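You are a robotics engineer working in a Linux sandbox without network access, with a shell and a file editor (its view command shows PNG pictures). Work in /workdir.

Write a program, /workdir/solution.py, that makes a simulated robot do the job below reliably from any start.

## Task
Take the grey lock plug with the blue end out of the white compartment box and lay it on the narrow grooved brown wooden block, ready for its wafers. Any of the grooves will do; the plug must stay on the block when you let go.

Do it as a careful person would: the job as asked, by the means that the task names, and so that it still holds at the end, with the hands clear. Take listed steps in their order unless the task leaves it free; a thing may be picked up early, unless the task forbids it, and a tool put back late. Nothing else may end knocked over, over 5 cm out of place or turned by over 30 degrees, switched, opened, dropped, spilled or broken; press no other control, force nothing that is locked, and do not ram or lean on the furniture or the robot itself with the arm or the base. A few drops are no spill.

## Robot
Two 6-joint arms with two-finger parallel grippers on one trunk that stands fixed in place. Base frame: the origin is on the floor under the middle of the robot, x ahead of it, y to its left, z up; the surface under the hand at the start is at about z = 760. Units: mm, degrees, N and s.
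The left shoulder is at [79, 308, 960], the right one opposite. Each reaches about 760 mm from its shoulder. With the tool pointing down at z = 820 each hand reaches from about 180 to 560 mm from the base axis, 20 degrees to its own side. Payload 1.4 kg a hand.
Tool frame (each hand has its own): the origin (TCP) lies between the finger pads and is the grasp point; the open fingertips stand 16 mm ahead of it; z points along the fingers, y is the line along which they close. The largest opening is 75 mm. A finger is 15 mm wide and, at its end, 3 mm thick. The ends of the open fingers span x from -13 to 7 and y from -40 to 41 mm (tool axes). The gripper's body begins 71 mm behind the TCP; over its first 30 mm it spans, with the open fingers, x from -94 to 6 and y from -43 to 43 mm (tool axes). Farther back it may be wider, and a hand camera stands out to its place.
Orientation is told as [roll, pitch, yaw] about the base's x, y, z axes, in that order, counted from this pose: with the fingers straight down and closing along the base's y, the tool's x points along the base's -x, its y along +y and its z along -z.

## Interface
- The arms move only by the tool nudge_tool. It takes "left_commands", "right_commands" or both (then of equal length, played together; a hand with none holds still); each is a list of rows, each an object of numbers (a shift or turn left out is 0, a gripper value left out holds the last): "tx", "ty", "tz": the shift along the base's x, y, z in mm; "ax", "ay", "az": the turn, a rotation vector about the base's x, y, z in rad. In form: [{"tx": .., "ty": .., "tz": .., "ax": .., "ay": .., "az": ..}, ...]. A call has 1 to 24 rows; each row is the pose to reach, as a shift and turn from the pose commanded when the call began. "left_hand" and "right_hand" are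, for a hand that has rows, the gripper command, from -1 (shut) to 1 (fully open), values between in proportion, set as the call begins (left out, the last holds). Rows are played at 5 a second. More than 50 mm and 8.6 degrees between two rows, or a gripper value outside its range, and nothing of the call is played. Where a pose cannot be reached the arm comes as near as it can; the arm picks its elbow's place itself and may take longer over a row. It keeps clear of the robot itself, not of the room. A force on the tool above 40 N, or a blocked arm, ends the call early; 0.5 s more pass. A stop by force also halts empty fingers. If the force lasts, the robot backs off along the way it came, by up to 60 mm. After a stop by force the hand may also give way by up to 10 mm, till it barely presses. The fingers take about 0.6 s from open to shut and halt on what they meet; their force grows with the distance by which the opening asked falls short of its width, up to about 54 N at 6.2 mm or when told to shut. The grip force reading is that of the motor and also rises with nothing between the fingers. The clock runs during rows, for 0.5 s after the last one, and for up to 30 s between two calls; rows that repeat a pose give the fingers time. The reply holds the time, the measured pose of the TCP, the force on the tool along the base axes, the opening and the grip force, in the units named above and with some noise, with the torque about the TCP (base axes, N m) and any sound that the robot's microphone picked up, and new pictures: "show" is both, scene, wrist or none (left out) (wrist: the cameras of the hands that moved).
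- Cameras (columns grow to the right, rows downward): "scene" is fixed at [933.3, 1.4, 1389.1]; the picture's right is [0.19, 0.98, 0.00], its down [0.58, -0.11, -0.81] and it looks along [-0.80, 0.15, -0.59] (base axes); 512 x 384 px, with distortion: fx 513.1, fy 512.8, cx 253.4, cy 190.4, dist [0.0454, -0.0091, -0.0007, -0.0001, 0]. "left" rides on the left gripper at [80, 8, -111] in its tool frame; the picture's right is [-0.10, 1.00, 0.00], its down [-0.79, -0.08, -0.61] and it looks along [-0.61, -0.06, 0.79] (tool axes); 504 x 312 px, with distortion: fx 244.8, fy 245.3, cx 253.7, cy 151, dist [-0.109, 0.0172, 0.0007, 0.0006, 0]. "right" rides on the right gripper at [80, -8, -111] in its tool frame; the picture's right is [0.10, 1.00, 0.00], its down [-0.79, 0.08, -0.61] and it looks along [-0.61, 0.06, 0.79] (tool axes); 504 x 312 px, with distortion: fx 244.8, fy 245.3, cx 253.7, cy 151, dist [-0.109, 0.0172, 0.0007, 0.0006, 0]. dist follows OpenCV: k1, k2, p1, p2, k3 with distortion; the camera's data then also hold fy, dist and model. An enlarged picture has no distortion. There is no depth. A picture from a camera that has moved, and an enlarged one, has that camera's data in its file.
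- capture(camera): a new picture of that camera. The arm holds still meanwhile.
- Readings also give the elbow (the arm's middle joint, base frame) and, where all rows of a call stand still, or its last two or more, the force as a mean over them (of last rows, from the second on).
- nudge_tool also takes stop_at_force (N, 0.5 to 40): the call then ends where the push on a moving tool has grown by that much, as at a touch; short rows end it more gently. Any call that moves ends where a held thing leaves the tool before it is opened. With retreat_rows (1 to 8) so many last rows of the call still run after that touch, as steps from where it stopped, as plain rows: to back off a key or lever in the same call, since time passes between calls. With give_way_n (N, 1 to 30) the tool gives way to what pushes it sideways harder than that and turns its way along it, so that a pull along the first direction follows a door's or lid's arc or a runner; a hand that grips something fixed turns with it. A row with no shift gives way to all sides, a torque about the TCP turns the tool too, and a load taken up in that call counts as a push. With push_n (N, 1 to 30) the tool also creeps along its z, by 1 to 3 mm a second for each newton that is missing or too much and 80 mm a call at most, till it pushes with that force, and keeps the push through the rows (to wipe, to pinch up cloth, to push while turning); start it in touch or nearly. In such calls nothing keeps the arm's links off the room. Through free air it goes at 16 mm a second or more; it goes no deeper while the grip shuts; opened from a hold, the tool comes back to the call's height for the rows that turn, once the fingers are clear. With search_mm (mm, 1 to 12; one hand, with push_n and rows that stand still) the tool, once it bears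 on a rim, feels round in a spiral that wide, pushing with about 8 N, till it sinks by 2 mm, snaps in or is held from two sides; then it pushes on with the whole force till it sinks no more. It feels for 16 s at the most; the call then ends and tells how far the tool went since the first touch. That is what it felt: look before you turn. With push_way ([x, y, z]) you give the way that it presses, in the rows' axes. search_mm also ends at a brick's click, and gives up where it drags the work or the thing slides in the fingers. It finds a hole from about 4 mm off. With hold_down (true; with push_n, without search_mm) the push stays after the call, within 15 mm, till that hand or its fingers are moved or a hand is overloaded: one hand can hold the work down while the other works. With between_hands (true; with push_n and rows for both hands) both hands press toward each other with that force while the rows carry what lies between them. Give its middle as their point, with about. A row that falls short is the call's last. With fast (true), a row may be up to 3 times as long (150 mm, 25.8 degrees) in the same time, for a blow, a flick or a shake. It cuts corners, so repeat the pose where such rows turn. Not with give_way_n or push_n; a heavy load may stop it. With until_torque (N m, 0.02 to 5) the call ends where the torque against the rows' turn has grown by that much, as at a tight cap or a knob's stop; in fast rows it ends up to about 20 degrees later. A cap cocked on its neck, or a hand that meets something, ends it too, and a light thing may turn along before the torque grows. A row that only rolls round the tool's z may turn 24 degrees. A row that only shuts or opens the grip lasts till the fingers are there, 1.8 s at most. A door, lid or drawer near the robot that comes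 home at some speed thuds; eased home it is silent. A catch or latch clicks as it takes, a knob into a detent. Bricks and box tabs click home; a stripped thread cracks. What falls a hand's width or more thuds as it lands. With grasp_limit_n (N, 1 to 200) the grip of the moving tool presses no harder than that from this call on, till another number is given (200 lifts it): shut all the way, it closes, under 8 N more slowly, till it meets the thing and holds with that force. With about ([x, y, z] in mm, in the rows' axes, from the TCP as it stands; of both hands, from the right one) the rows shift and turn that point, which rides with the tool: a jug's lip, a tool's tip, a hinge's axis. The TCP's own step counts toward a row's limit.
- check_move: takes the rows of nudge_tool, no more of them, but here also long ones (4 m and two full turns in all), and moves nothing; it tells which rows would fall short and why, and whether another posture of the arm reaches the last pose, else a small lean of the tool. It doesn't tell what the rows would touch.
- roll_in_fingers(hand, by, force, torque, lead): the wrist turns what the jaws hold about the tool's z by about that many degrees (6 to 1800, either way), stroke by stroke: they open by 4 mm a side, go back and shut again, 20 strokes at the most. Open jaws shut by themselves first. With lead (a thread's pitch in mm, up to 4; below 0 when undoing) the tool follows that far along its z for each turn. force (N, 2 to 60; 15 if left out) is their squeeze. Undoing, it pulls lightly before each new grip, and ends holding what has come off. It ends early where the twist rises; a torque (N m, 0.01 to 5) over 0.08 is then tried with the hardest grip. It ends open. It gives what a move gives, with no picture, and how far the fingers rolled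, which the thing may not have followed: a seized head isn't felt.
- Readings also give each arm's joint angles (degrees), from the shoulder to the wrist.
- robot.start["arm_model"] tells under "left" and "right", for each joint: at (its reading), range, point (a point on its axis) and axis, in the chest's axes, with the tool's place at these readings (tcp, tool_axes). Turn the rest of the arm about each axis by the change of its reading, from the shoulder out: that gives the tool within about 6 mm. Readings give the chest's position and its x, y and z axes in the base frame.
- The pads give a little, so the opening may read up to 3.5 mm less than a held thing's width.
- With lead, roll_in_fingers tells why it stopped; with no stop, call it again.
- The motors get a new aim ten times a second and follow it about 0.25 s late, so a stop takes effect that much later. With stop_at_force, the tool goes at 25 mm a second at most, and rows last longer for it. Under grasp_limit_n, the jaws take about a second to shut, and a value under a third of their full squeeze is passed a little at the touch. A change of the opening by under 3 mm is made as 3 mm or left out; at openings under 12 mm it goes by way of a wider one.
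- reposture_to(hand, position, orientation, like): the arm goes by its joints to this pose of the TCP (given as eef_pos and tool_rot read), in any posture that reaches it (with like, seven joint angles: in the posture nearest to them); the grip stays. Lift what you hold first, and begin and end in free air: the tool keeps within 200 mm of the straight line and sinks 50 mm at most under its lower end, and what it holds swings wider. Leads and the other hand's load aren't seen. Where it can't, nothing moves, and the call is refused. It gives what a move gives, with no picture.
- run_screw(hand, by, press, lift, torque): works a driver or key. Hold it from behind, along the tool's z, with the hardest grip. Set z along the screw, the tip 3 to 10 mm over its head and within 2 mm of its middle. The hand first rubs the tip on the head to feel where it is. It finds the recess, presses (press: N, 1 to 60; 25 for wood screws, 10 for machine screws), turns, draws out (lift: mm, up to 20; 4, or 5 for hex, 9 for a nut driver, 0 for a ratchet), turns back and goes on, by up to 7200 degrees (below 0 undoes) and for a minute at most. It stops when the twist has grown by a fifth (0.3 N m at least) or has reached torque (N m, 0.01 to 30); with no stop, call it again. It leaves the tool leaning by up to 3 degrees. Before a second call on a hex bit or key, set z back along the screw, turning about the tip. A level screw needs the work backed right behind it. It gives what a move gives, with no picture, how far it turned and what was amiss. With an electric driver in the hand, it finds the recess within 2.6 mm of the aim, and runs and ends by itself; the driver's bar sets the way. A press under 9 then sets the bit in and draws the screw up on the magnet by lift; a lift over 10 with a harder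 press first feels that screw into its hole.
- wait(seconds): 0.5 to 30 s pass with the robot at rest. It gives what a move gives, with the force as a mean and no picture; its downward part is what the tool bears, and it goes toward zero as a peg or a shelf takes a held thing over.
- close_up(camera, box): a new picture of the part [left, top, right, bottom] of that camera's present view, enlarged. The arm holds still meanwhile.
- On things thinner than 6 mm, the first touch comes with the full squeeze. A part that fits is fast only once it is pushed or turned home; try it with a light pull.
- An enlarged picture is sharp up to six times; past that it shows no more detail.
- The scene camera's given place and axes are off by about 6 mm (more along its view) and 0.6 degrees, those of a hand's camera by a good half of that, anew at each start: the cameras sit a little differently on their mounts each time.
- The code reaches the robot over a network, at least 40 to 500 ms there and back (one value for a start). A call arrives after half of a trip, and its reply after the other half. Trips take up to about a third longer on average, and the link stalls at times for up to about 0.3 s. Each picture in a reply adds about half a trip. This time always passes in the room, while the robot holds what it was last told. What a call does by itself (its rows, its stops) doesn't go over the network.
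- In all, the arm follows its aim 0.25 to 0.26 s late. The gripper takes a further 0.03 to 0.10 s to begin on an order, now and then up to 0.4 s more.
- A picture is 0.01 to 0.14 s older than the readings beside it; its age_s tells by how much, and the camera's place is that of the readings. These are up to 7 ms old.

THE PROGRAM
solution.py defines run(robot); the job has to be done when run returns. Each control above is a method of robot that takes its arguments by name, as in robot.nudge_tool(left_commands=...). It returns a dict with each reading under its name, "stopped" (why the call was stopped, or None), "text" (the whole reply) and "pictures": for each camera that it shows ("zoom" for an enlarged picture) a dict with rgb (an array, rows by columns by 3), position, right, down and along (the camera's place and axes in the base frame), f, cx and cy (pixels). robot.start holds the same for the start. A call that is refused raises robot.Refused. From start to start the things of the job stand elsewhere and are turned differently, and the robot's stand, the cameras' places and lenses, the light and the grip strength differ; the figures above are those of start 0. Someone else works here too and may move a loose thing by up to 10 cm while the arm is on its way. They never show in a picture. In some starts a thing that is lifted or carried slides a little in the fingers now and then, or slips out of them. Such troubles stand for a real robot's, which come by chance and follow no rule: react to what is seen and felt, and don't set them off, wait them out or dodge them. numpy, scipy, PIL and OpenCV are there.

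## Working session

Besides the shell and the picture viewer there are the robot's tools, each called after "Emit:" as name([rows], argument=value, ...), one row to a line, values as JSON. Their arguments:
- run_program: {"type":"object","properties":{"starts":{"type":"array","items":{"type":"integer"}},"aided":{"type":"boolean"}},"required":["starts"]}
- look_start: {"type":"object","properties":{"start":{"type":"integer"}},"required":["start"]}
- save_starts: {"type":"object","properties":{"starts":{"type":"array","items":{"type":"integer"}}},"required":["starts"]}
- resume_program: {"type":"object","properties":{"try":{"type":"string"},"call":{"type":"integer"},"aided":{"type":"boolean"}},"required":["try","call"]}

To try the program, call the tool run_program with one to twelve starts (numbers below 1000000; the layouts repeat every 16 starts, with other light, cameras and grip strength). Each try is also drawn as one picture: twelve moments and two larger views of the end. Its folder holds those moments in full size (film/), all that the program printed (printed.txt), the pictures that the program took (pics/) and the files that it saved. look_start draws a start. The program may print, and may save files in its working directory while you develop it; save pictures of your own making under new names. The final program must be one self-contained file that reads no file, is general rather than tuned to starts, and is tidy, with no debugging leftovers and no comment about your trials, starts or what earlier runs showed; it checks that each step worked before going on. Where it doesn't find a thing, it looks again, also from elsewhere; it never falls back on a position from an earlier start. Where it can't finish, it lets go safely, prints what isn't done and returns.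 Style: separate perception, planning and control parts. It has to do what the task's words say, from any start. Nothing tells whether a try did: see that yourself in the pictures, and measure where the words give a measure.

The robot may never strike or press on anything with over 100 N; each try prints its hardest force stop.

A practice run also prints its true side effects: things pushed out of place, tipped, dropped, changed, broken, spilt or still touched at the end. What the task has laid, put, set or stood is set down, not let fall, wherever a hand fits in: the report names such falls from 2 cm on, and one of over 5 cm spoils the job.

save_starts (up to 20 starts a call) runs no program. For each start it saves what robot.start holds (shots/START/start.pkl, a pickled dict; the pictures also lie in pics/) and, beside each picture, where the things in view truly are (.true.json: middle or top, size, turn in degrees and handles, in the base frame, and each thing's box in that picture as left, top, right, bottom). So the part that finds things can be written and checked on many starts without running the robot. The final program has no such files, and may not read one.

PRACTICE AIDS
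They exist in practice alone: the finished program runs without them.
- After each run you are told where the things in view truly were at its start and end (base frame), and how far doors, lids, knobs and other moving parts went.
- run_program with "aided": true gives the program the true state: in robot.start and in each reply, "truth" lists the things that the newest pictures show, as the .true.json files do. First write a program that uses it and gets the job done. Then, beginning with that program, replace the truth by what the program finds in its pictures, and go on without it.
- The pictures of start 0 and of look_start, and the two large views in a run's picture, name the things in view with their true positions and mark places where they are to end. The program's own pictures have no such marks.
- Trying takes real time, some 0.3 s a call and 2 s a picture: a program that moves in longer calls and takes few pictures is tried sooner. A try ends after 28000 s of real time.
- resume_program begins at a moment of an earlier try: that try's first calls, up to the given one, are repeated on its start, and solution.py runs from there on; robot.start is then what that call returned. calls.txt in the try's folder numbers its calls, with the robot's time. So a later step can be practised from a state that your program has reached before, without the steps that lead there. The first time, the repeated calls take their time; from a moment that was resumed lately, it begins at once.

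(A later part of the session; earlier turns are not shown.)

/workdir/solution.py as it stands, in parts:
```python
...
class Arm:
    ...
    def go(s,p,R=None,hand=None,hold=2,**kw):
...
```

```bash
cd /workdir; ls -R runs | head -60; cat runs/002_start0/calls.txt; grep -v '^left\|^chest' runs/002_start0/printed.txt | head -120
```

```text
runs:
002_start0

runs/002_start0:
calls.txt
film
film.png
pics
printed.txt
solution.py

runs/002_start0/film:
00_0s.png
01_0s.png
02_8s.png
03_8s.png
04_8s.png
05_14s.png
06_14s.png
07_14s.png
08_14s.png
09_14s.png
10_15s.png
11_15s.png

runs/002_start0/pics:
000_left.json
000_left.png
000_right.json
000_right.png
000_scene.json
000_scene.png
002_right.json
002_right.png
004_right.json
004_right.png
007_right.json
007_right.png
009_right.json
009_right.png
012_right.json
012_right.png
013_scene.json
013_scene.png
1 2.5 s nudge_tool
2 2.7 s capture
3 4.5 s nudge_tool
4 4.7 s capture
5 8.3 s nudge_tool
6 8.6 s capture
7 11.7 s nudge_tool
8 11.9 s capture
9 13.6 s nudge_tool
10 13.9 s capture
11 14.3 s capture
{'name': 'lock plug', 'centre': [380.0, -23.0, 770.0], 'size': [33.0, 14.0, 14.0], 'yaw': -135.0, 'tilt': 3, 'foot_top_z': [762.0, 778.0]} {'name': 'grooved block', 'centre': [288.0, -125.0, 769.0], 'size': [22.0, 100.0, 18.0], 'yaw': 31.0, 'tilt': 0, 'foot_top_z': [760.0, 778.0]}
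cmd [380. -23. 880.] [ 0.  0. 45.]
clock: 2.5
right_eef_pos: [378.3, -23.5, 882.9]
right_tool_rot: [0.3, -0.8, 44.6]
right_force: [-5.7, -4.3, -0.8]
right_mean force: [-5.98, -4.97, -1.31]
right_ft_torque: [0.05, 0.0, -0.05]
right_opening: 30.2
right_gripper_force: 0.0
right_joint angles: [41.2, 46.3, 0.0, 61.7, 71.2, 89.6, -3.4]
right_elbow: [219.1, -161.1, 1143.1]
right joints allow a turn about the tool's z of: [120.0, -110.0]
{'name': 'lock plug', 'centre': [380.0, -23.0, 770.0], 'size': [33.0, 14.0, 14.0], 'yaw': -135.0, 'tilt': 3, 'foot_top_z': [762.0, 778.0]}
{'name': 'grooved block', 'centre': [288.0, -125.0, 769.0], 'size': [22.0, 100.0, 18.0], 'yaw': 31.0, 'tilt': 0, 'foot_top_z': [760.0, 778.0]}
cmd [380. -23. 830.] [ 0.  0. 45.]
clock: 4.5
right_eef_pos: [380.7, -21.2, 835.6]
right_tool_rot: [0.3, -0.9, 44.6]
right_force: [-0.6, -0.4, 0.8]
right_mean force: [-0.28, -0.27, 1.54]
right_ft_torque: [0.02, -0.01, -0.02]
right_opening: 30.2
right_gripper_force: 0.0
right_joint angles: [41.2, 49.0, 0.0, 67.7, 62.4, 89.6, -3.4]
right_elbow: [225.1, -156.0, 1132.8]
right joints allow a turn about the tool's z of: [120.0, -110.0]
{'name': 'lock plug', 'centre': [380.0, -23.0, 770.0], 'size': [33.0, 14.0, 14.0], 'yaw': -135.0, 'tilt': 3, 'foot_top_z': [762.0, 778.0]}
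{'name': 'grooved block', 'centre': [288.0, -125.0, 769.0], 'size': [22.0, 100.0, 18.0], 'yaw': 31.0, 'tilt': 0, 'foot_top_z': [760.0, 778.0]}
cmd [380. -23. 880.] [  0.   0. -30.]
clock: 8.3
right_eef_pos: [379.4, -22.2, 875.2]
right_tool_rot: [-0.3, 0.2, -29.5]
right_force: [4.6, 3.0, 0.3]
right_mean force: [5.37, 4.6, 0.18]
right_ft_torque: [0.02, -0.01, 0.0]
right_opening: 30.2
right_gripper_force: 0.1
right_joint angles: [35.6, 41.0, 0.0, 72.9, 66.5, 90.0, 65.1]
right_elbow: [217.0, -188.1, 1159.0]
right joints allow a turn about the tool's z of: [50.0, -190.0]
{'name': 'lock plug', 'centre': [380.0, -23.0, 770.0], 'size': [33.0, 14.0, 14.0], 'yaw': -135.0, 'tilt': 3, 'foot_top_z': [762.0, 778.0]}
{'name': 'grooved block', 'centre': [288.0, -125.0, 769.0], 'size': [22.0, 100.0, 18.0], 'yaw': 31.0, 'tilt': 0, 'foot_top_z': [760.0, 778.0]}
cmd [ 288. -125.  860.] [ 0.  0. 31.]
clock: 11.7
right_eef_pos: [287.8, -126.0, 857.5]
right_tool_rot: [0.0, 0.3, 30.6]
right_force: [3.4, 1.8, -0.9]
right_mean force: [4.25, 2.33, -0.65]
right_ft_torque: [0.01, 0.05, 0.0]
right_opening: 30.2
right_gripper_force: 0.0
right_joint angles: [36.4, 19.0, 0.0, 111.2, 50.2, 90.0, 5.9]
right_elbow: [144.9, -237.1, 1210.2]
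right joints allow a turn about the tool's z of: [110.0, -130.0]
{'name': 'lock plug', 'centre': [380.0, -23.0, 770.0], 'size': [33.0, 14.0, 14.0], 'yaw': -135.0, 'tilt': 3, 'foot_top_z': [762.0, 778.0]}
{'name': 'grooved block', 'centre': [288.0, -125.0, 769.0], 'size': [22.0, 100.0, 18.0], 'yaw': 31.0, 'tilt': 0, 'foot_top_z': [760.0, 778.0]}
cmd [ 288. -125.  820.] [ 0.  0. 31.]
clock: 13.6
right_eef_pos: [290.3, -124.4, 824.0]
right_tool_rot: [0.1, -0.4, 30.8]
right_force: [0.6, 0.3, 1.6]
right_mean force: [0.01, 0.05, 1.88]
right_ft_torque: [-0.02, 0.01, -0.05]
right_opening: 30.2
right_gripper_force: 0.1
right_joint angles: [36.4, 22.5, 0.0, 114.8, 42.3, 90.0, 5.7]
right_elbow: [157.1, -228.0, 1204.0]
right joints allow a turn about the tool's z of: [110.0, -130.0]
{'name': 'lock plug', 'centre': [380.0, -23.0, 770.0], 'size': [33.0, 14.0, 14.0], 'yaw': -135.0, 'tilt': 3, 'foot_top_z': [762.0, 778.0]}
{'name': 'grooved block', 'centre': [288.0, -125.0, 769.0], 'size': [22.0, 100.0, 18.0], 'yaw': 31.0, 'tilt': 0, 'foot_top_z': [760.0, 778.0]}
Traceback (most recent call last):
  File "solution.py", line 47, in run
    b=t['box']; c=((b[0]+b[2])/2,(b[1]+b[3])/2)
      ~^^^^^^^
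KeyError: 'box'
```

View /workdir/runs/002_start0/film.png

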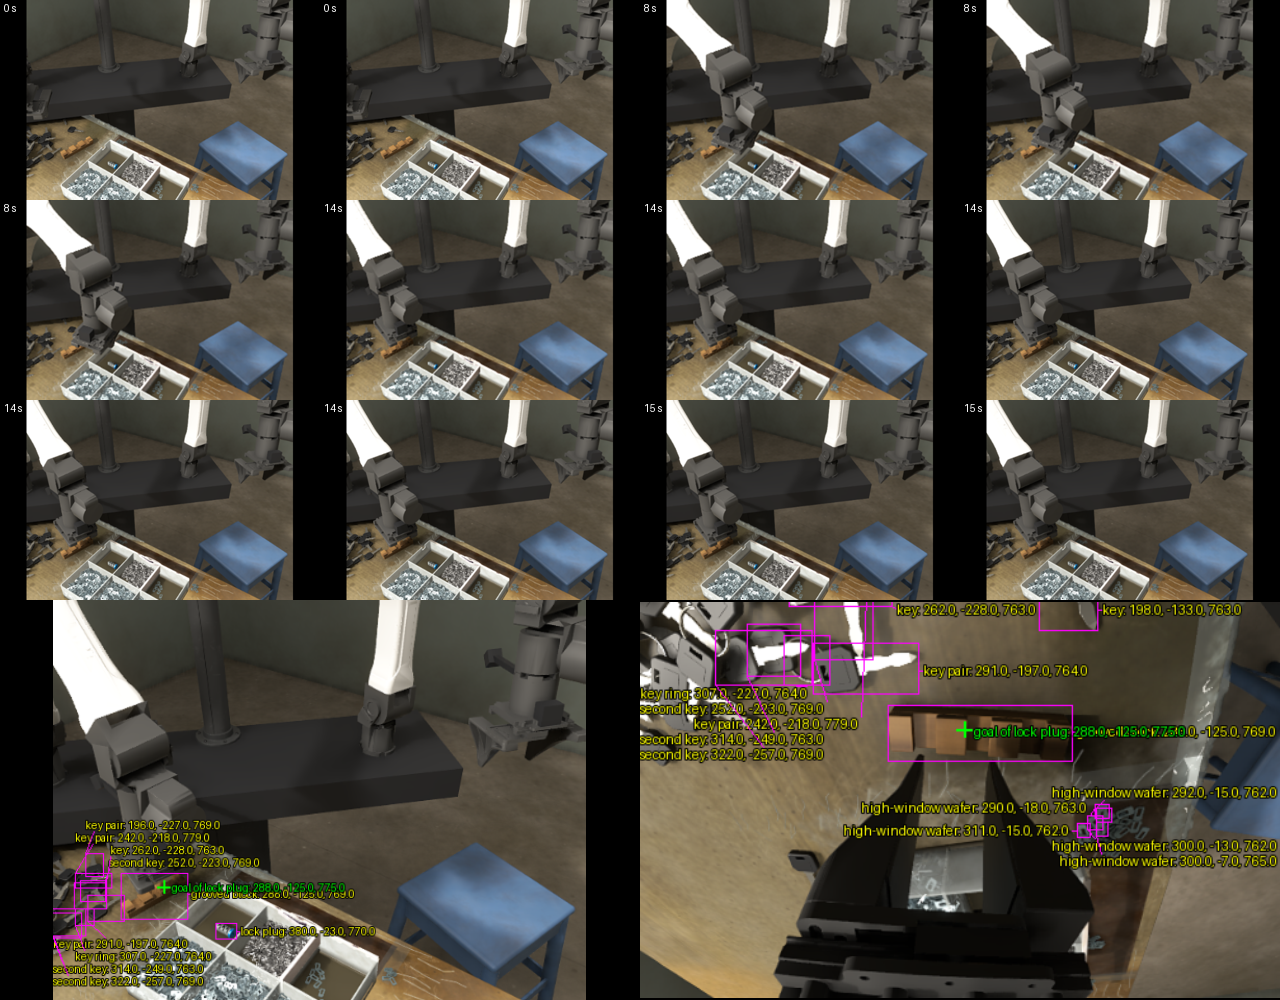

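```bash
cd /workdir; python3 - <<'EOF'
s=open('solution.py').read()
i=s.index('def run')
s=s[:i]+'''def proj(c,P):
    d=np.array(P,float)-c['position']; z=d@c['along']; x=d@c['right']/z; y=d@c['down']/z
    k=c.get('dist',np.zeros(5)); r2=x*x+y*y; g=1+k[0]*r2+k[1]*r2*r2
    return np.array([c['cx']+c['f']*x*g,c['cy']+c['f']*y*g]),z

def run(robot):
    T={t['name']:t for t in robot.start['truth']}
    P=np.array(T['lock plug']['centre']); B=np.array(T['grooved block']['centre'])
    log=[]
    def shot(name,X,size,cam='right'):
        r=robot.capture(camera=cam); log.append((name,r))
        c,z=proj(r['pictures'][cam],X); h=size*r['pictures'][cam]['f']/z
        z=robot.close_up(camera=cam,box=[max(0,c[0]-h),max(0,c[1]-h*.62),min(504,c[0]+h),min(312 if cam!='scene' else 384,c[1]+h*.62)])
        log.append((name+'z',z)); print(z['text']); print({k:(v if k!='rgb' else v.shape) for k,v in z['pictures']['zoom'].items()})
    shot('s',P,70,'scene'); shot('s',B,70,'scene')
    a=Arm(robot,'right')
    a.go([P[0],P[1],880],Rot.from_euler('z',45,degrees=True),hand=-0.2); shot('a',P,70)
    a.go([P[0],P[1],830]); shot('b',P,40)
    a.go([P[0],P[1],850],Rot.from_euler('z',-30,degrees=True)); shot('c',P,40)
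    a.go([P[0],P[1],900]);
    yaw=T['grooved block']['yaw']
    a.go([B[0],B[1],860],Rot.from_euler('z',yaw,degrees=True)); shot('d',B,70)
    a.go([B[0],B[1],820]); shot('e',B,60)
    a.go([B[0]+50,B[1]+30,850]); shot('f',B,60)
    a.go([B[0]-40,B[1]-24,810]); shot('g',B,60)
    pickle.dump(log,open('log.pkl','wb'))
'''
open('solution.py','w').write(s)
EOF
```

```text
(no output)
```

Emit:
run_program(starts=[0], aided=true)

```text
start 0: the program ran to its end; ended at 25 s after 26 calls; force stops 0; side effects: none; picture: runs/003_start0/film.png
truly, at the start (base frame, mm): lock plug middle [380.0, -23.0, 770.0], turned -135.0 degrees; grooved block middle [288.0, -125.0, 769.0], turned 31.0 degrees; key ring middle [313.0, -274.0, 781.0], turned to 17.8 degrees (shut -150.0, open 150.0); key pair middle [279.0, -263.0, 785.0], turned 156.0 degrees; second key middle [336.0, -276.0, 779.0], turned to 1.8 degrees (shut -150.0, open 150.0); second key middle [322.0, -257.0, 769.0], turned to 24.1 degrees (shut -150.0, open 150.0); key ring middle [307.0, -227.0, 764.0], turned to -39.6 degrees (shut -150.0, open 150.0); key pair middle [291.0, -197.0, 764.0], turned 131.0 degrees; second key middle [354.0, -289.0, 775.0], turned to 39.9 degrees (shut -150.0, open 150.0); second key middle [314.0, -249.0, 763.0], turned to 32.5 degrees (shut -150.0, open 150.0); second key middle [291.0, -300.0, 784.0], turned to 19.4 degrees (shut -150.0, open 150.0); key ring middle [306.0, -318.0, 788.0], turned to -6.8 degrees (shut -150.0, open 150.0); key pair middle [313.0, -292.0, 777.0], turned 67.0 degrees; second key middle [282.0, -319.0, 794.0], turned to 47.5 degrees (shut -150.0, open 150.0); key pair middle [242.0, -218.0, 779.0], turned 83.0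 degrees; second key middle [252.0, -223.0, 769.0], turned to 51.1 degrees (shut -150.0, open 150.0)
truly, at the end (base frame, mm): lock plug middle [380.0, -23.0, 770.0], turned -135.0 degrees; grooved block middle [288.0, -125.0, 769.0], turned 31.0 degrees; second key middle [252.0, -223.0, 769.0], turned to 51.1 degrees (shut -150.0, open 150.0); key middle [198.0, -133.0, 763.0], turned 65.0 degrees; key middle [262.0, -228.0, 763.0], turned -38.0 degrees; key pair middle [242.0, -218.0, 779.0], turned 83.0 degrees; key pair middle [291.0, -197.0, 764.0], turned 131.0 degrees; key ring middle [231.0, -226.0, 769.0], turned to -28.9 degrees (shut -150.0, open 150.0); key pair middle [196.0, -227.0, 769.0], turned -168.0 degrees; key ring middle [307.0, -227.0, 764.0], turned to -39.6 degrees (shut -150.0, open 150.0); key middle [202.0, -236.0, 763.0], turned 166.0 degrees; key ring middle [230.0, -250.0, 774.0], turned to -40.8 degrees (shut -150.0, open 150.0); second key middle [314.0, -249.0, 763.0], turned to 32.5 degrees (shut -150.0, open 150.0); key pair middle [279.0, -263.0, 785.0], turned 156.0 degrees; second key middle [214.0, -267.0, 771.0], turned to 9.0 degrees (shut -150.0, open 150.0); key middle [247.0, -286.0, 767.0], turned -108.0 degrees
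truly, parts that move: key ring turns from -150 (shut) to 150 (open) degrees: 17.8 at the start, 17.8 to 17.8 on the way, 17.8 at the end; second key turns from -150 (shut) to 150 (open) degrees: 1.8 at the start, 1.8 to 1.8 on the way, 1.8 at the end; second key turns from -150 (shut) to 150 (open) degrees: 24.1 at the start, 24.1 to 24.1 on the way, 24.1 at the end; key ring turns from -150 (shut) to 150 (open) degrees: -39.6 at the start, -39.6 to -39.6 on the way, -39.6 at the end; second key turns from -150 (shut) to 150 (open) degrees: 39.9 at the start, 39.9 to 39.9 on the way, 39.9 at the end; second key turns from -150 (shut) to 150 (open) degrees: 32.5 at the start, 32.5 to 32.5 on the way, 32.5 at the end; second key turns from -150 (shut) to 150 (open) degrees: 19.4 at the start, 19.4 to 19.4 on the way, 19.4 at the end; key ring turns from -150 (shut) to 150 (open) degrees: -6.8 at the start, -6.8 to -6.8 on the way, -6.8 at the end
), 'right': array([-0.589 ,  0.8081,  0.0015]), 'down': array([0.6326, 0.4599, 0.6231]), 'along': array([ 0.5028,  0.368 , -0.7822]), 'f': 727.2, 'cx': 246.6, 'cy': 322.2, 'age_s': 0.015, 'rgb': (313, 504, 3)}
cmd [338. -95. 850.] [ 0.  0. 31.]
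clock: 21.4
left_eef_pos: [293.2, 416.0, 966.8]
left_tool_rot: [0.9, -0.1, 0.4]
left_force: [-0.2, -0.2, 1.2]
left_mean force: [0.09, -0.02, -0.22]
left_ft_torque: [0.01, -0.03, 0.0]
left_opening: 75.0
left_gripper_force: 0.1
left_joint angles: [-22.3, 5.8, 0.0, 101.5, 72.3, 90.8, -21.9]
left_elbow: [102.8, 318.3, 1223.0]
right_eef_pos: [337.2, -94.2, 852.4]
right_tool_rot: [0.1, -0.7, 30.8]
right_force: [-4.0, -1.5, -0.3]
right_mean force: [-4.03, -2.47, 0.13]
right_ft_torque: [0.03, -0.04, -0.09]
right_opening: 30.6
right_gripper_force: 0.2
right_joint angles: [35.9, 30.1, 0.0, 95.8, 53.4, 89.9, 5.1]
right_elbow: [184.0, -211.1, 1187.9]
right joints allow a turn about the tool's z of: [110.0, -130.0]
chest position: [-0.1, 0.1, 960.0]
chest axes: [[1.0, 0.0, 0.0], [0.0, 1.0, 0.0], [0.0, 0.0, 1.0]]
2.68 times; it has an f, cx and cy of its own
{'position': array([ 271.6, -142.8,  962. ]), 'right': array([-0.5928,  0.8053,  0.0012]), 'down': array([0.6311, 0.4636, 0.6219]), 'along': array([ 0.5003,  0.3695, -0.7831]), 'f': 656.7, 'cx': 234.1, 'cy': 492.3, 'age_s': 0.037, 'rgb': (313, 504, 3)}
cmd [ 248. -149.  810.] [ 0.  0. 31.]
clock: 24.1
left_eef_pos: [293.2, 416.0, 966.8]
left_tool_rot: [0.9, -0.1, 0.4]
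left_force: [-0.4, 0.6, 0.5]
left_mean force: [-0.07, 0.05, -0.25]
left_ft_torque: [0.0, -0.01, -0.03]
left_opening: 75.0
left_gripper_force: 0.0
left_joint angles: [-22.3, 5.8, 0.0, 101.5, 72.3, 90.8, -21.9]
left_elbow: [102.8, 318.3, 1223.0]
right_eef_pos: [249.0, -149.6, 807.2]
right_tool_rot: [0.0, 0.7, 31.1]
right_force: [3.3, 0.5, -0.9]
right_mean force: [3.87, 1.95, -1.52]
right_ft_torque: [-0.05, 0.05, 0.03]
right_opening: 30.6
right_gripper_force: 0.1
right_joint angles: [37.4, 17.1, 0.0, 127.6, 36.0, 89.9, 6.3]
right_elbow: [138.0, -241.0, 1212.0]
right joints allow a turn about the tool's z of: [110.0, -100.0]
chest position: [-0.1, 0.1, 960.0]
chest axes: [[1.0, 0.0, 0.0], [0.0, 1.0, 0.0], [0.0, 0.0, 1.0]]
3.29 times; it has an f, cx and cy of its own
{'position': array([ 185.6, -196.8,  918.9]), 'right': array([-0.5967,  0.8025,  0.0014]), 'down': array([0.641 , 0.4756, 0.6025]), 'along': array([ 0.4828,  0.3604, -0.7981]), 'f': 805.4, 'cx': 267.9, 'cy': 116.2, 'age_s': 0.023, 'rgb': (313, 504, 3)}
```

```bash
cd /workdir; ls runs/003_start0 runs/003_start0/pics; python3 -c "
import pickle,numpy as np
from PIL import Image
log=pickle.load(open('runs/003_start0/log.pkl','rb'))
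ims=[list(r['pictures'].values())[0]['rgb'] for n,r in log]
W=Image.new('RGB',(512*4,320*5))
for j,im in enumerate(ims): W.paste(Image.fromarray(im),((j%4)*512,(j//4)*320))
W.save('/tmp/m.png')
"
```

```text
runs/003_start0:
calls.txt
film
film.png
log.pkl
pics
printed.txt
solution.py

runs/003_start0/pics:
000_left.json
000_left.png
000_right.json
000_right.png
000_scene.json
000_scene.png
001_scene.json
001_scene.png
002_zoom.json
002_zoom.png
003_scene.json
003_scene.png
004_zoom.json
004_zoom.png
006_right.json
006_right.png
007_zoom.json
007_zoom.png
010_right.json
010_right.png
011_zoom.json
011_zoom.png
013_right.json
013_right.png
014_zoom.json
014_zoom.png
018_right.json
018_right.png
020_zoom.json
020_zoom.png
022_right.json
022_right.png
023_zoom.json
023_zoom.png
025_right.json
025_right.png
026_zoom.json
026_zoom.png
029_right.json
029_right.png
030_zoom.json
030_zoom.png
```

View /tmp/m.png

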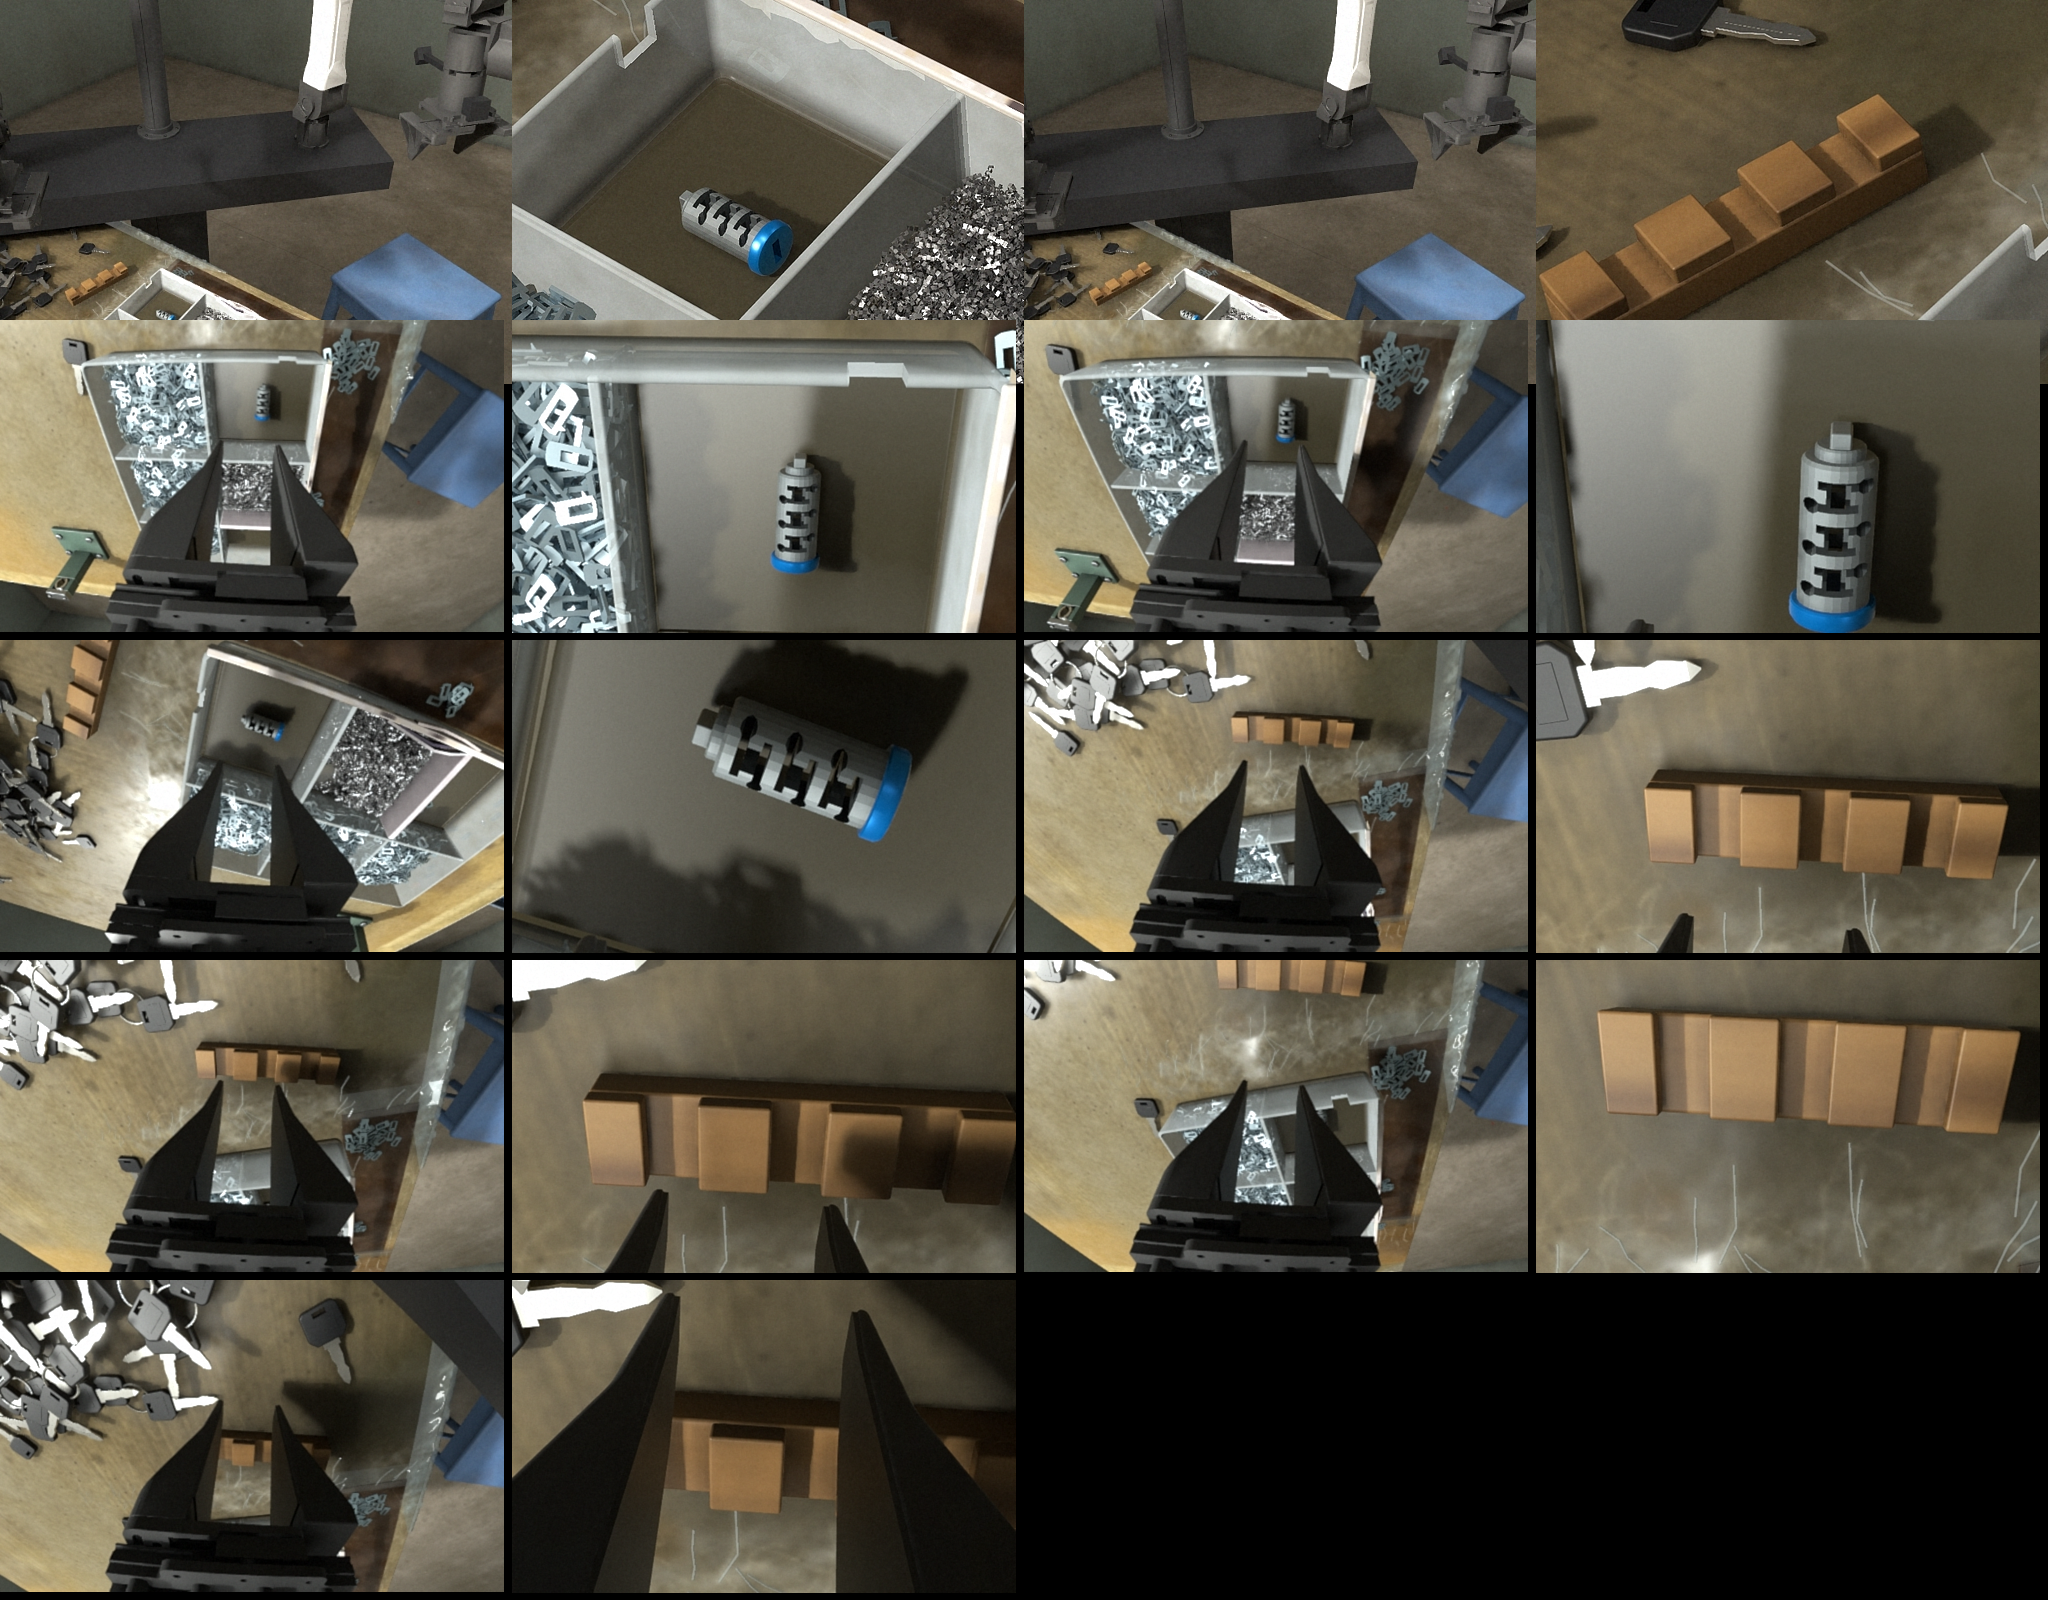

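```bash
cd /workdir; python3 -c "
from PIL import Image
W=Image.new('RGB',(1008*2,626*2))
for j,n in enumerate(['002','004','014','023']):
    im=Image.open(f'runs/003_start0/pics/{n}_zoom.png'); W.paste(im.resize((im.width*2,im.height*2),Image.LANCZOS),((j%2)*1008,(j//2)*626))
W.save('/tmp/m.png')
"
```

```text
(no output)
```

View /tmp/m.png

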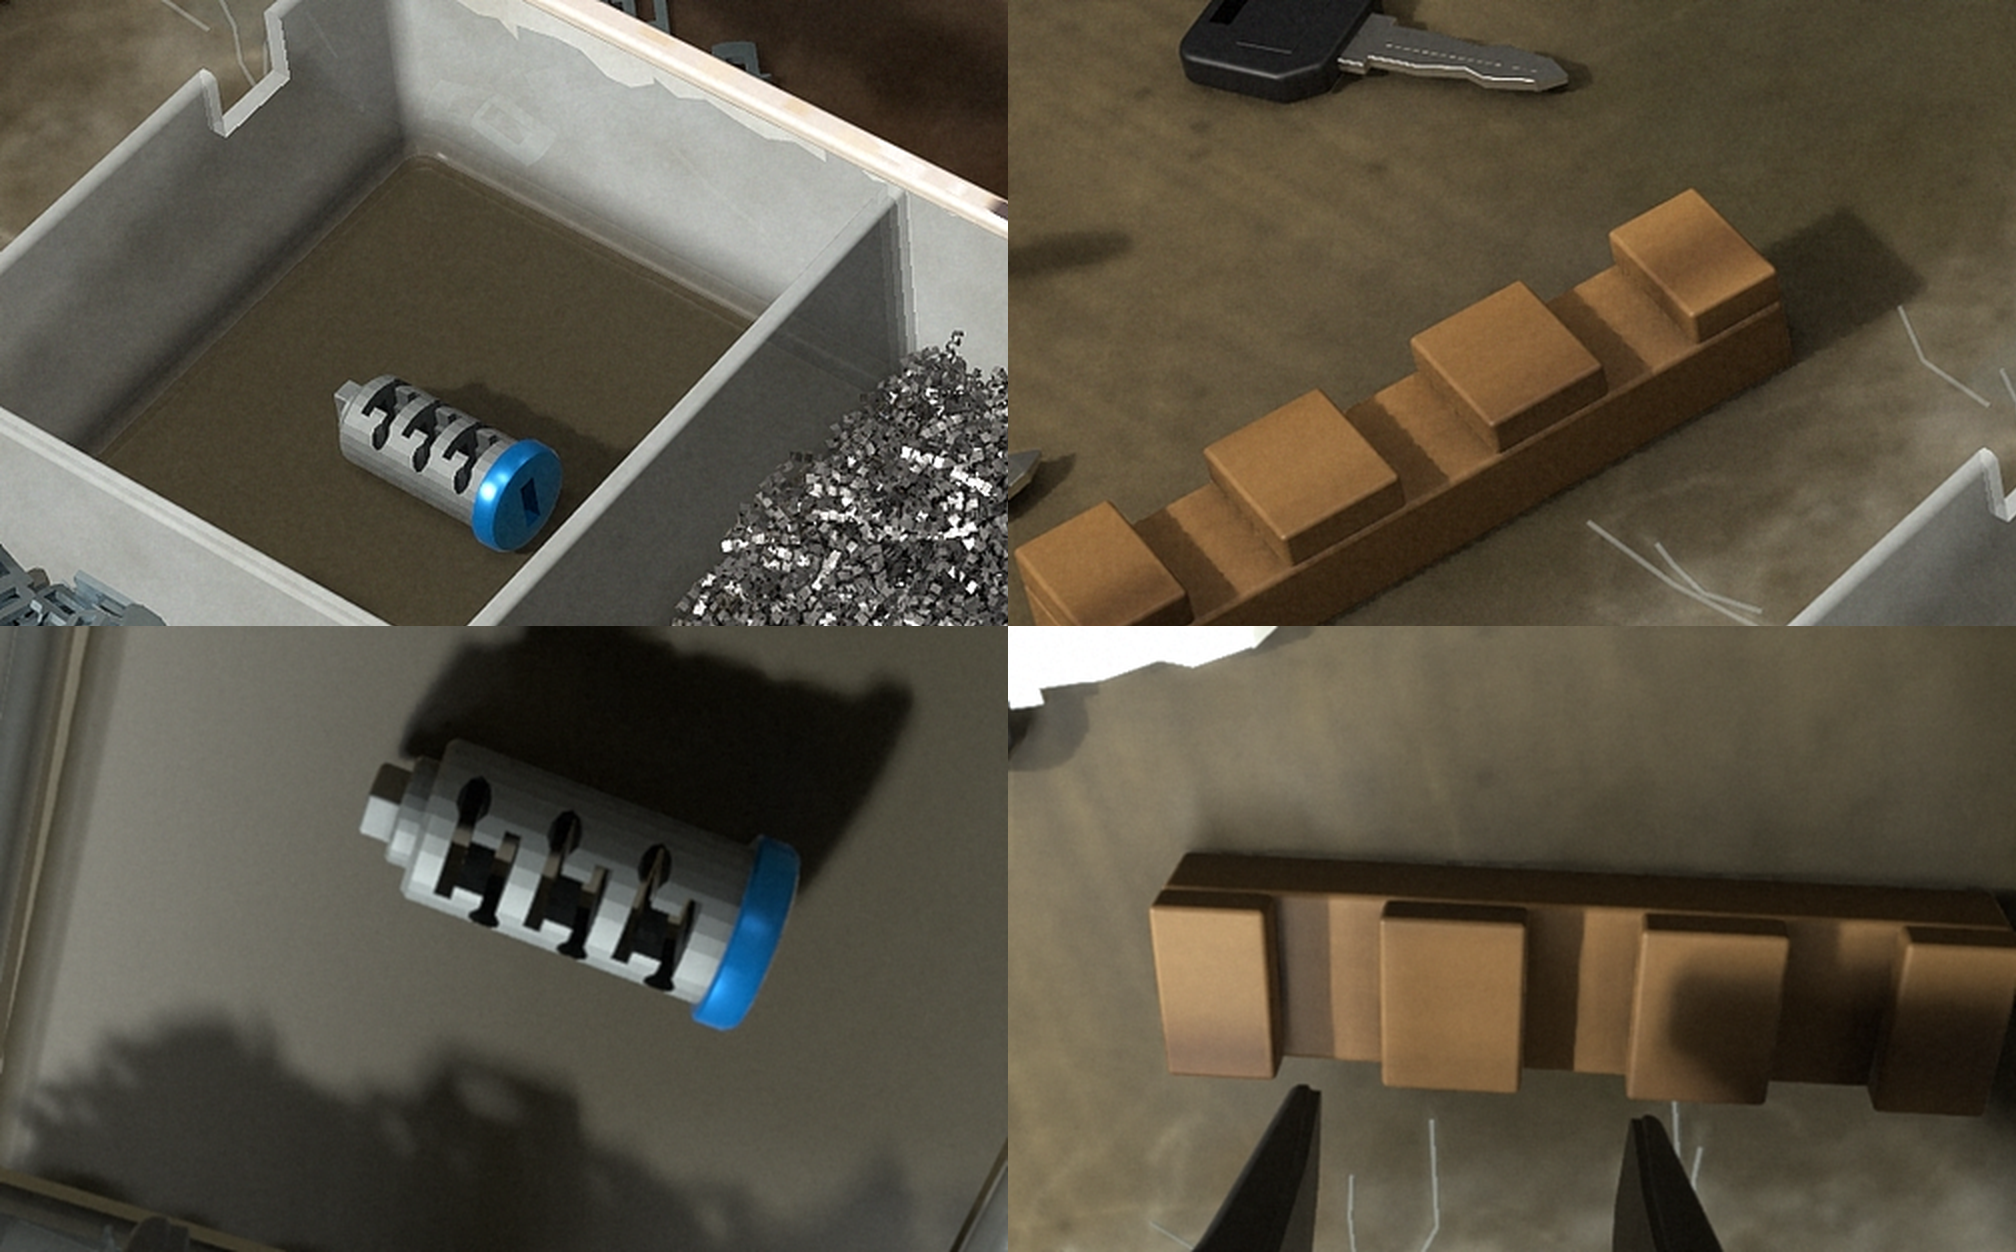

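```bash
cd /workdir; python3 - <<'EOF'
s=open('solution.py').read()
i=s.index('def run')
s=s[:i]+'''def run(robot):
    log=[]
    def shot(name,X,size,cam='right',full=True):
        r=robot.capture(camera=cam); log.append((name,r))
        c,z=proj(r['pictures'][cam],X); h=size*r['pictures'][cam]['f']/z
        z=robot.close_up(camera=cam,box=[max(0,c[0]-h),max(0,c[1]-h*.75),min(504,c[0]+h),min(312 if cam!='scene' else 384,c[1]+h*.75)])
        log.append((name+'z',z))
    a=Arm(robot,'right')
    # side view: tool y points at the scene camera
    S=robot.start['pictures']['scene']['position']
    P=np.array([420,-60,1000.])
    d=(S-P)/np.linalg.norm(S-P)
    a.go(P,Rot.from_euler('z',90,degrees=True),hand=-0.2)
    shot('s1',P+[0,30,40],110,'scene')
    R=Rot.from_euler('y',-36,degrees=True)*Rot.from_euler('z',90,degrees=True)
    a.go(P,R); shot('s2',P+R.apply([30,0,40]),100,'scene')
    a.go(P,R,hand=-1,hold=5); shot('s3',P+R.apply([10,0,10]),50,'scene')
    R=Rot.from_euler('y',-36,degrees=True)
    a.go(P,R,hand=-0.2,hold=4); shot('s4',P+R.apply([30,0,40]),100,'scene')
    a.go([400,-100,900],Rot.identity())
    for h in (-1,-0.7,-0.4,0,0.5,1):
        r=a.go(a.p,hand=h,hold=4)
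        log.append((f'f{h}',robot.close_up(camera='right',box=[160,90,340,200])))
    pickle.dump(log,open('log.pkl','wb'))
'''
open('solution.py','w').write(s)
EOF
```

```text
(no output)
```

Emit:
run_program(starts=[0], aided=true)

```text
start 0: the program ran to its end; ended at 32 s after 25 calls; force stops 0; side effects: none; picture: runs/004_start0/film.png
truly, at the start (base frame, mm): lock plug middle [380.0, -23.0, 770.0], turned -135.0 degrees; grooved block middle [288.0, -125.0, 769.0], turned 31.0 degrees; key ring middle [313.0, -274.0, 781.0], turned to 17.8 degrees (shut -150.0, open 150.0); key pair middle [279.0, -263.0, 785.0], turned 156.0 degrees; second key middle [336.0, -276.0, 779.0], turned to 1.8 degrees (shut -150.0, open 150.0); second key middle [322.0, -257.0, 769.0], turned to 24.1 degrees (shut -150.0, open 150.0); key ring middle [307.0, -227.0, 764.0], turned to -39.6 degrees (shut -150.0, open 150.0); key pair middle [291.0, -197.0, 764.0], turned 131.0 degrees; second key middle [354.0, -289.0, 775.0], turned to 39.9 degrees (shut -150.0, open 150.0); second key middle [314.0, -249.0, 763.0], turned to 32.5 degrees (shut -150.0, open 150.0); second key middle [291.0, -300.0, 784.0], turned to 19.4 degrees (shut -150.0, open 150.0); key ring middle [306.0, -318.0, 788.0], turned to -6.8 degrees (shut -150.0, open 150.0); key pair middle [313.0, -292.0, 777.0], turned 67.0 degrees; second key middle [282.0, -319.0, 794.0], turned to 47.5 degrees (shut -150.0, open 150.0); key pair middle [242.0, -218.0, 779.0], turned 83.0 degrees; second key middle [252.0, -223.0, 769.0], turned to 51.1 degrees (shut -150.0, open 150.0)
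truly, at the end (base frame, mm): lock plug middle [380.0, -23.0, 770.0], turned -135.0 degrees; grooved block middle [288.0, -125.0, 769.0], turned 31.0 degrees; key pair middle [291.0, -197.0, 764.0], turned 131.0 degrees; key ring middle [307.0, -227.0, 764.0], turned to -39.6 degrees (shut -150.0, open 150.0); second key middle [322.0, -257.0, 769.0], turned to 24.1 degrees (shut -150.0, open 150.0); key middle [490.0, -172.0, 763.0], turned 33.0 degrees; second key middle [336.0, -276.0, 779.0], turned to 1.8 degrees (shut -150.0, open 150.0); second key middle [314.0, -249.0, 763.0], turned to 32.5 degrees (shut -150.0, open 150.0); key ring middle [313.0, -274.0, 781.0], turned to 17.8 degrees (shut -150.0, open 150.0); key pair middle [279.0, -263.0, 785.0], turned 156.0 degrees; second key middle [354.0, -289.0, 775.0], turned to 39.9 degrees (shut -150.0, open 150.0); second key middle [369.0, -281.0, 763.0], turned to -2.8 degrees (shut -150.0, open 150.0); second key middle [252.0, -223.0, 769.0], turned to 51.1 degrees (shut -150.0, open 150.0); key middle [386.0, -307.0, 770.0], turned -69.0 degrees; key middle [262.0, -228.0, 763.0], turned -38.0 degrees; key pair middle [355.0, -305.0, 768.0], turned -38.0 degrees
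truly, parts that move: key ring turns from -150 (shut) to 150 (open) degrees: 17.8 at the start, 17.8 to 17.8 on the way, 17.8 at the end; second key turns from -150 (shut) to 150 (open) degrees: 1.8 at the start, 1.8 to 1.8 on the way, 1.8 at the end; second key turns from -150 (shut) to 150 (open) degrees: 24.1 at the start, 24.1 to 24.1 on the way, 24.1 at the end; key ring turns from -150 (shut) to 150 (open) degrees: -39.6 at the start, -39.6 to -39.6 on the way, -39.6 at the end; second key turns from -150 (shut) to 150 (open) degrees: 39.9 at the start, 39.9 to 39.9 on the way, 39.9 at the end; second key turns from -150 (shut) to 150 (open) degrees: 32.5 at the start, 32.5 to 32.5 on the way, 32.5 at the end; second key turns from -150 (shut) to 150 (open) degrees: 19.4 at the start, 19.4 to 19.4 on the way, 19.4 at the end; key ring turns from -150 (shut) to 150 (open) degrees: -6.8 at the start, -6.8 to -6.8 on the way, -6.8 at the end
eft_eef_pos: [293.2, 416.0, 966.8]
left_tool_rot: [0.9, -0.1, 0.4]
left_force: [-0.1, 1.1, 0.0]
left_mean force: [0.05, -0.15, 0.11]
left_ft_torque: [-0.03, 0.0, 0.02]
left_opening: 75.0
left_gripper_force: 0.0
left_joint angles: [-22.3, 5.8, 0.0, 101.5, 72.3, 90.8, -21.9]
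left_elbow: [102.8, 318.3, 1223.0]
right_eef_pos: [370.1, -151.1, 888.7]
right_tool_rot: [0.3, -0.8, -32.0]
right_force: [-2.1, -0.6, 0.0]
right_mean force: [-1.84, -0.02, 0.52]
right_ft_torque: [-0.02, -0.02, -0.02]
right_opening: 37.0
right_gripper_force: 0.1
right_joint angles: [20.1, 23.4, 0.0, 97.2, 58.7, 90.4, 52.0]
right_elbow: [177.1, -256.9, 1202.0]
right joints allow a turn about the tool's z of: [60.0, -180.0]
chest position: [-0.1, 0.1, 960.0]
chest axes: [[1.0, 0.0, 0.0], [0.0, 1.0, 0.0], [0.0, 0.0, 1.0]]
cmd [ 400. -100.  900.] [0. 0. 0.]
clock: 28.8
left_eef_pos: [293.2, 416.0, 966.8]
left_tool_rot: [0.9, -0.1, 0.4]
left_force: [-1.3, -1.1, -0.1]
left_mean force: [-0.04, -0.12, -0.03]
left_ft_torque: [-0.01, -0.01, -0.01]
left_opening: 75.0
left_gripper_force: 0.1
left_joint angles: [-22.3, 5.8, 0.0, 101.5, 72.3, 90.8, -21.9]
left_elbow: [102.8, 318.3, 1223.0]
right_eef_pos: [370.2, -151.2, 888.6]
right_tool_rot: [0.3, -0.8, -32.0]
right_force: [-2.5, -0.5, 0.9]
right_mean force: [-1.89, -0.06, 0.35]
right_ft_torque: [-0.06, -0.02, -0.04]
right_opening: 56.0
right_gripper_force: 0.1
right_joint angles: [20.0, 23.4, 0.0, 97.2, 58.7, 90.4, 52.0]
right_elbow: [177.1, -256.9, 1202.0]
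right joints allow a turn about the tool's z of: [60.0, -180.0]
chest position: [-0.1, 0.1, 960.0]
chest axes: [[1.0, 0.0, 0.0], [0.0, 1.0, 0.0], [0.0, 0.0, 1.0]]
cmd [ 400. -100.  900.] [0. 0. 0.]
clock: 31.1
left_eef_pos: [293.2, 416.0, 966.8]
left_tool_rot: [0.9, -0.1, 0.4]
left_force: [0.1, 0.4, -1.1]
left_mean force: [0.11, 0.04, 0.25]
left_ft_torque: [-0.03, -0.02, -0.04]
left_opening: 75.0
left_gripper_force: 0.0
left_joint angles: [-22.3, 5.8, 0.0, 101.5, 72.3, 90.8, -21.9]
left_elbow: [102.8, 318.3, 1223.0]
right_eef_pos: [369.9, -151.6, 888.5]
right_tool_rot: [0.3, -0.7, -31.7]
right_force: [-2.3, -0.6, -0.1]
right_mean force: [-3.28, -0.71, 0.02]
right_ft_torque: [-0.04, -0.04, -0.03]
right_opening: 75.0
right_gripper_force: 0.0
right_joint angles: [20.0, 23.4, 0.0, 97.1, 58.8, 90.4, 51.6]
right_elbow: [177.1, -256.9, 1202.0]
right joints allow a turn about the tool's z of: [60.0, -180.0]
chest position: [-0.1, 0.1, 960.0]
chest axes: [[1.0, 0.0, 0.0], [0.0, 1.0, 0.0], [0.0, 0.0, 1.0]]
```

```bash
cd /workdir; grep -v '^left\|^chest\|elbow\|torque' runs/004_start0/printed.txt | head -70; cat > mont.py <<'EOF'
import pickle,sys,numpy as np
from PIL import Image
log=pickle.load(open(sys.argv[1],'rb'))
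ims=[list(r['pictures'].values())[0]['rgb'] for n,r in log]
W=Image.new('RGB',(512*4,384*((len(ims)+3)//4)))
for j,im in enumerate(ims): W.paste(Image.fromarray(im),((j%4)*512,(j//4)*384))
W.save('/tmp/m.png')
EOF
python3 mont.py runs/004_start0/log.pkl
```

```text
cmd [ 420.  -60. 1000.] [ 0.  0. 90.]
clock: 2.7
right_eef_pos: [390.4, -111.3, 988.7]
right_tool_rot: [-0.2, -0.9, 57.6]
right_force: [-3.2, -3.1, -1.6]
right_opening: 30.2
right_gripper_force: 0.0
right_joint angles: [32.5, 34.4, 0.0, 57.5, 87.2, 89.8, -25.1]
right hand out of reach, approached as far as the arm can: row 10 (row 10: joint 4 at its end (1 is at the shoulder); short by 12.0 mm and 6.0 degrees)
right joints allow a turn about the tool's z of: [20.0, -90.0]
cmd [ 420.  -60. 1000.] [-36.   0.  90.]
clock: 5.9
right_eef_pos: [391.9, -111.2, 983.7]
right_tool_rot: [-31.1, -17.9, 63.2]
right_force: [3.1, 2.7, 1.4]
right_mean force: [3.85, 2.62, 1.3]
right_opening: 30.2
right_gripper_force: 0.0
right_joint angles: [41.6, 7.4, 0.0, 101.7, 42.8, 112.5, -22.3]
right joints allow a turn about the tool's z of: [150.0, -90.0]
cmd [ 420.  -60. 1000.] [-36.   0.  90.]
clock: 8.9
right_eef_pos: [391.5, -111.5, 983.3]
right_tool_rot: [-31.1, -17.9, 63.2]
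right_force: [2.6, 2.1, 0.8]
right_mean force: [3.47, 2.57, 1.26]
right_opening: 0.0
right_gripper_force: 39.0
right_joint angles: [41.6, 7.3, 0.0, 101.9, 42.7, 112.5, -22.3]
right joints allow a turn about the tool's z of: [150.0, -90.0]
cmd [ 420.  -60. 1000.] [  0. -36.   0.]
clock: 14.1
right_eef_pos: [390.2, -109.0, 984.4]
right_tool_rot: [20.3, -30.4, -37.1]
right_force: [2.6, 3.2, 0.7]
right_mean force: [2.71, 3.4, 1.43]
right_opening: 30.1
right_gripper_force: 0.1
right_joint angles: [32.8, 0.6, 0.0, 107.6, 40.6, 109.0, 58.9]
right joints allow a turn about the tool's z of: [50.0, -190.0]
cmd [ 400. -100.  900.] [0. 0. 0.]
clock: 17.4
right_eef_pos: [369.7, -151.5, 888.5]
right_tool_rot: [0.1, -1.1, -31.9]
right_force: [-4.1, -0.7, -0.6]
right_mean force: [-6.25, -1.44, -1.57]
right_opening: 30.1
right_gripper_force: 0.2
right_joint angles: [20.2, 23.3, 0.0, 97.3, 58.7, 90.8, 52.1]
right joints allow a turn about the tool's z of: [60.0, -180.0]
cmd [ 400. -100.  900.] [0. 0. 0.]
clock: 19.4
right_eef_pos: [370.1, -151.4, 888.6]
right_tool_rot: [0.1, -1.1, -31.9]
right_force: [-3.8, -1.9, -0.4]
right_mean force: [-4.53, -1.1, -0.59]
right_opening: 0.0
right_gripper_force: 41.7
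right_joint angles: [20.2, 23.4, 0.0, 97.2, 58.8, 90.8, 52.1]
right joints allow a turn about the tool's z of: [60.0, -180.0]
cmd [ 400. -100.  900.] [0. 0. 0.]
clock: 21.8
right_eef_pos: [370.2, -150.9, 888.8]
right_tool_rot: [0.4, -0.8, -32.0]
right_force: [-1.4, -0.1, 0.5]
right_mean force: [-0.97, 0.67, 0.66]
right_opening: 11.0
right_gripper_force: 0.0
right_joint angles: [20.1, 23.3, 0.0, 97.2, 58.7, 90.4, 52.0]
right joints allow a turn about the tool's z of: [60.0, -180.0]
```

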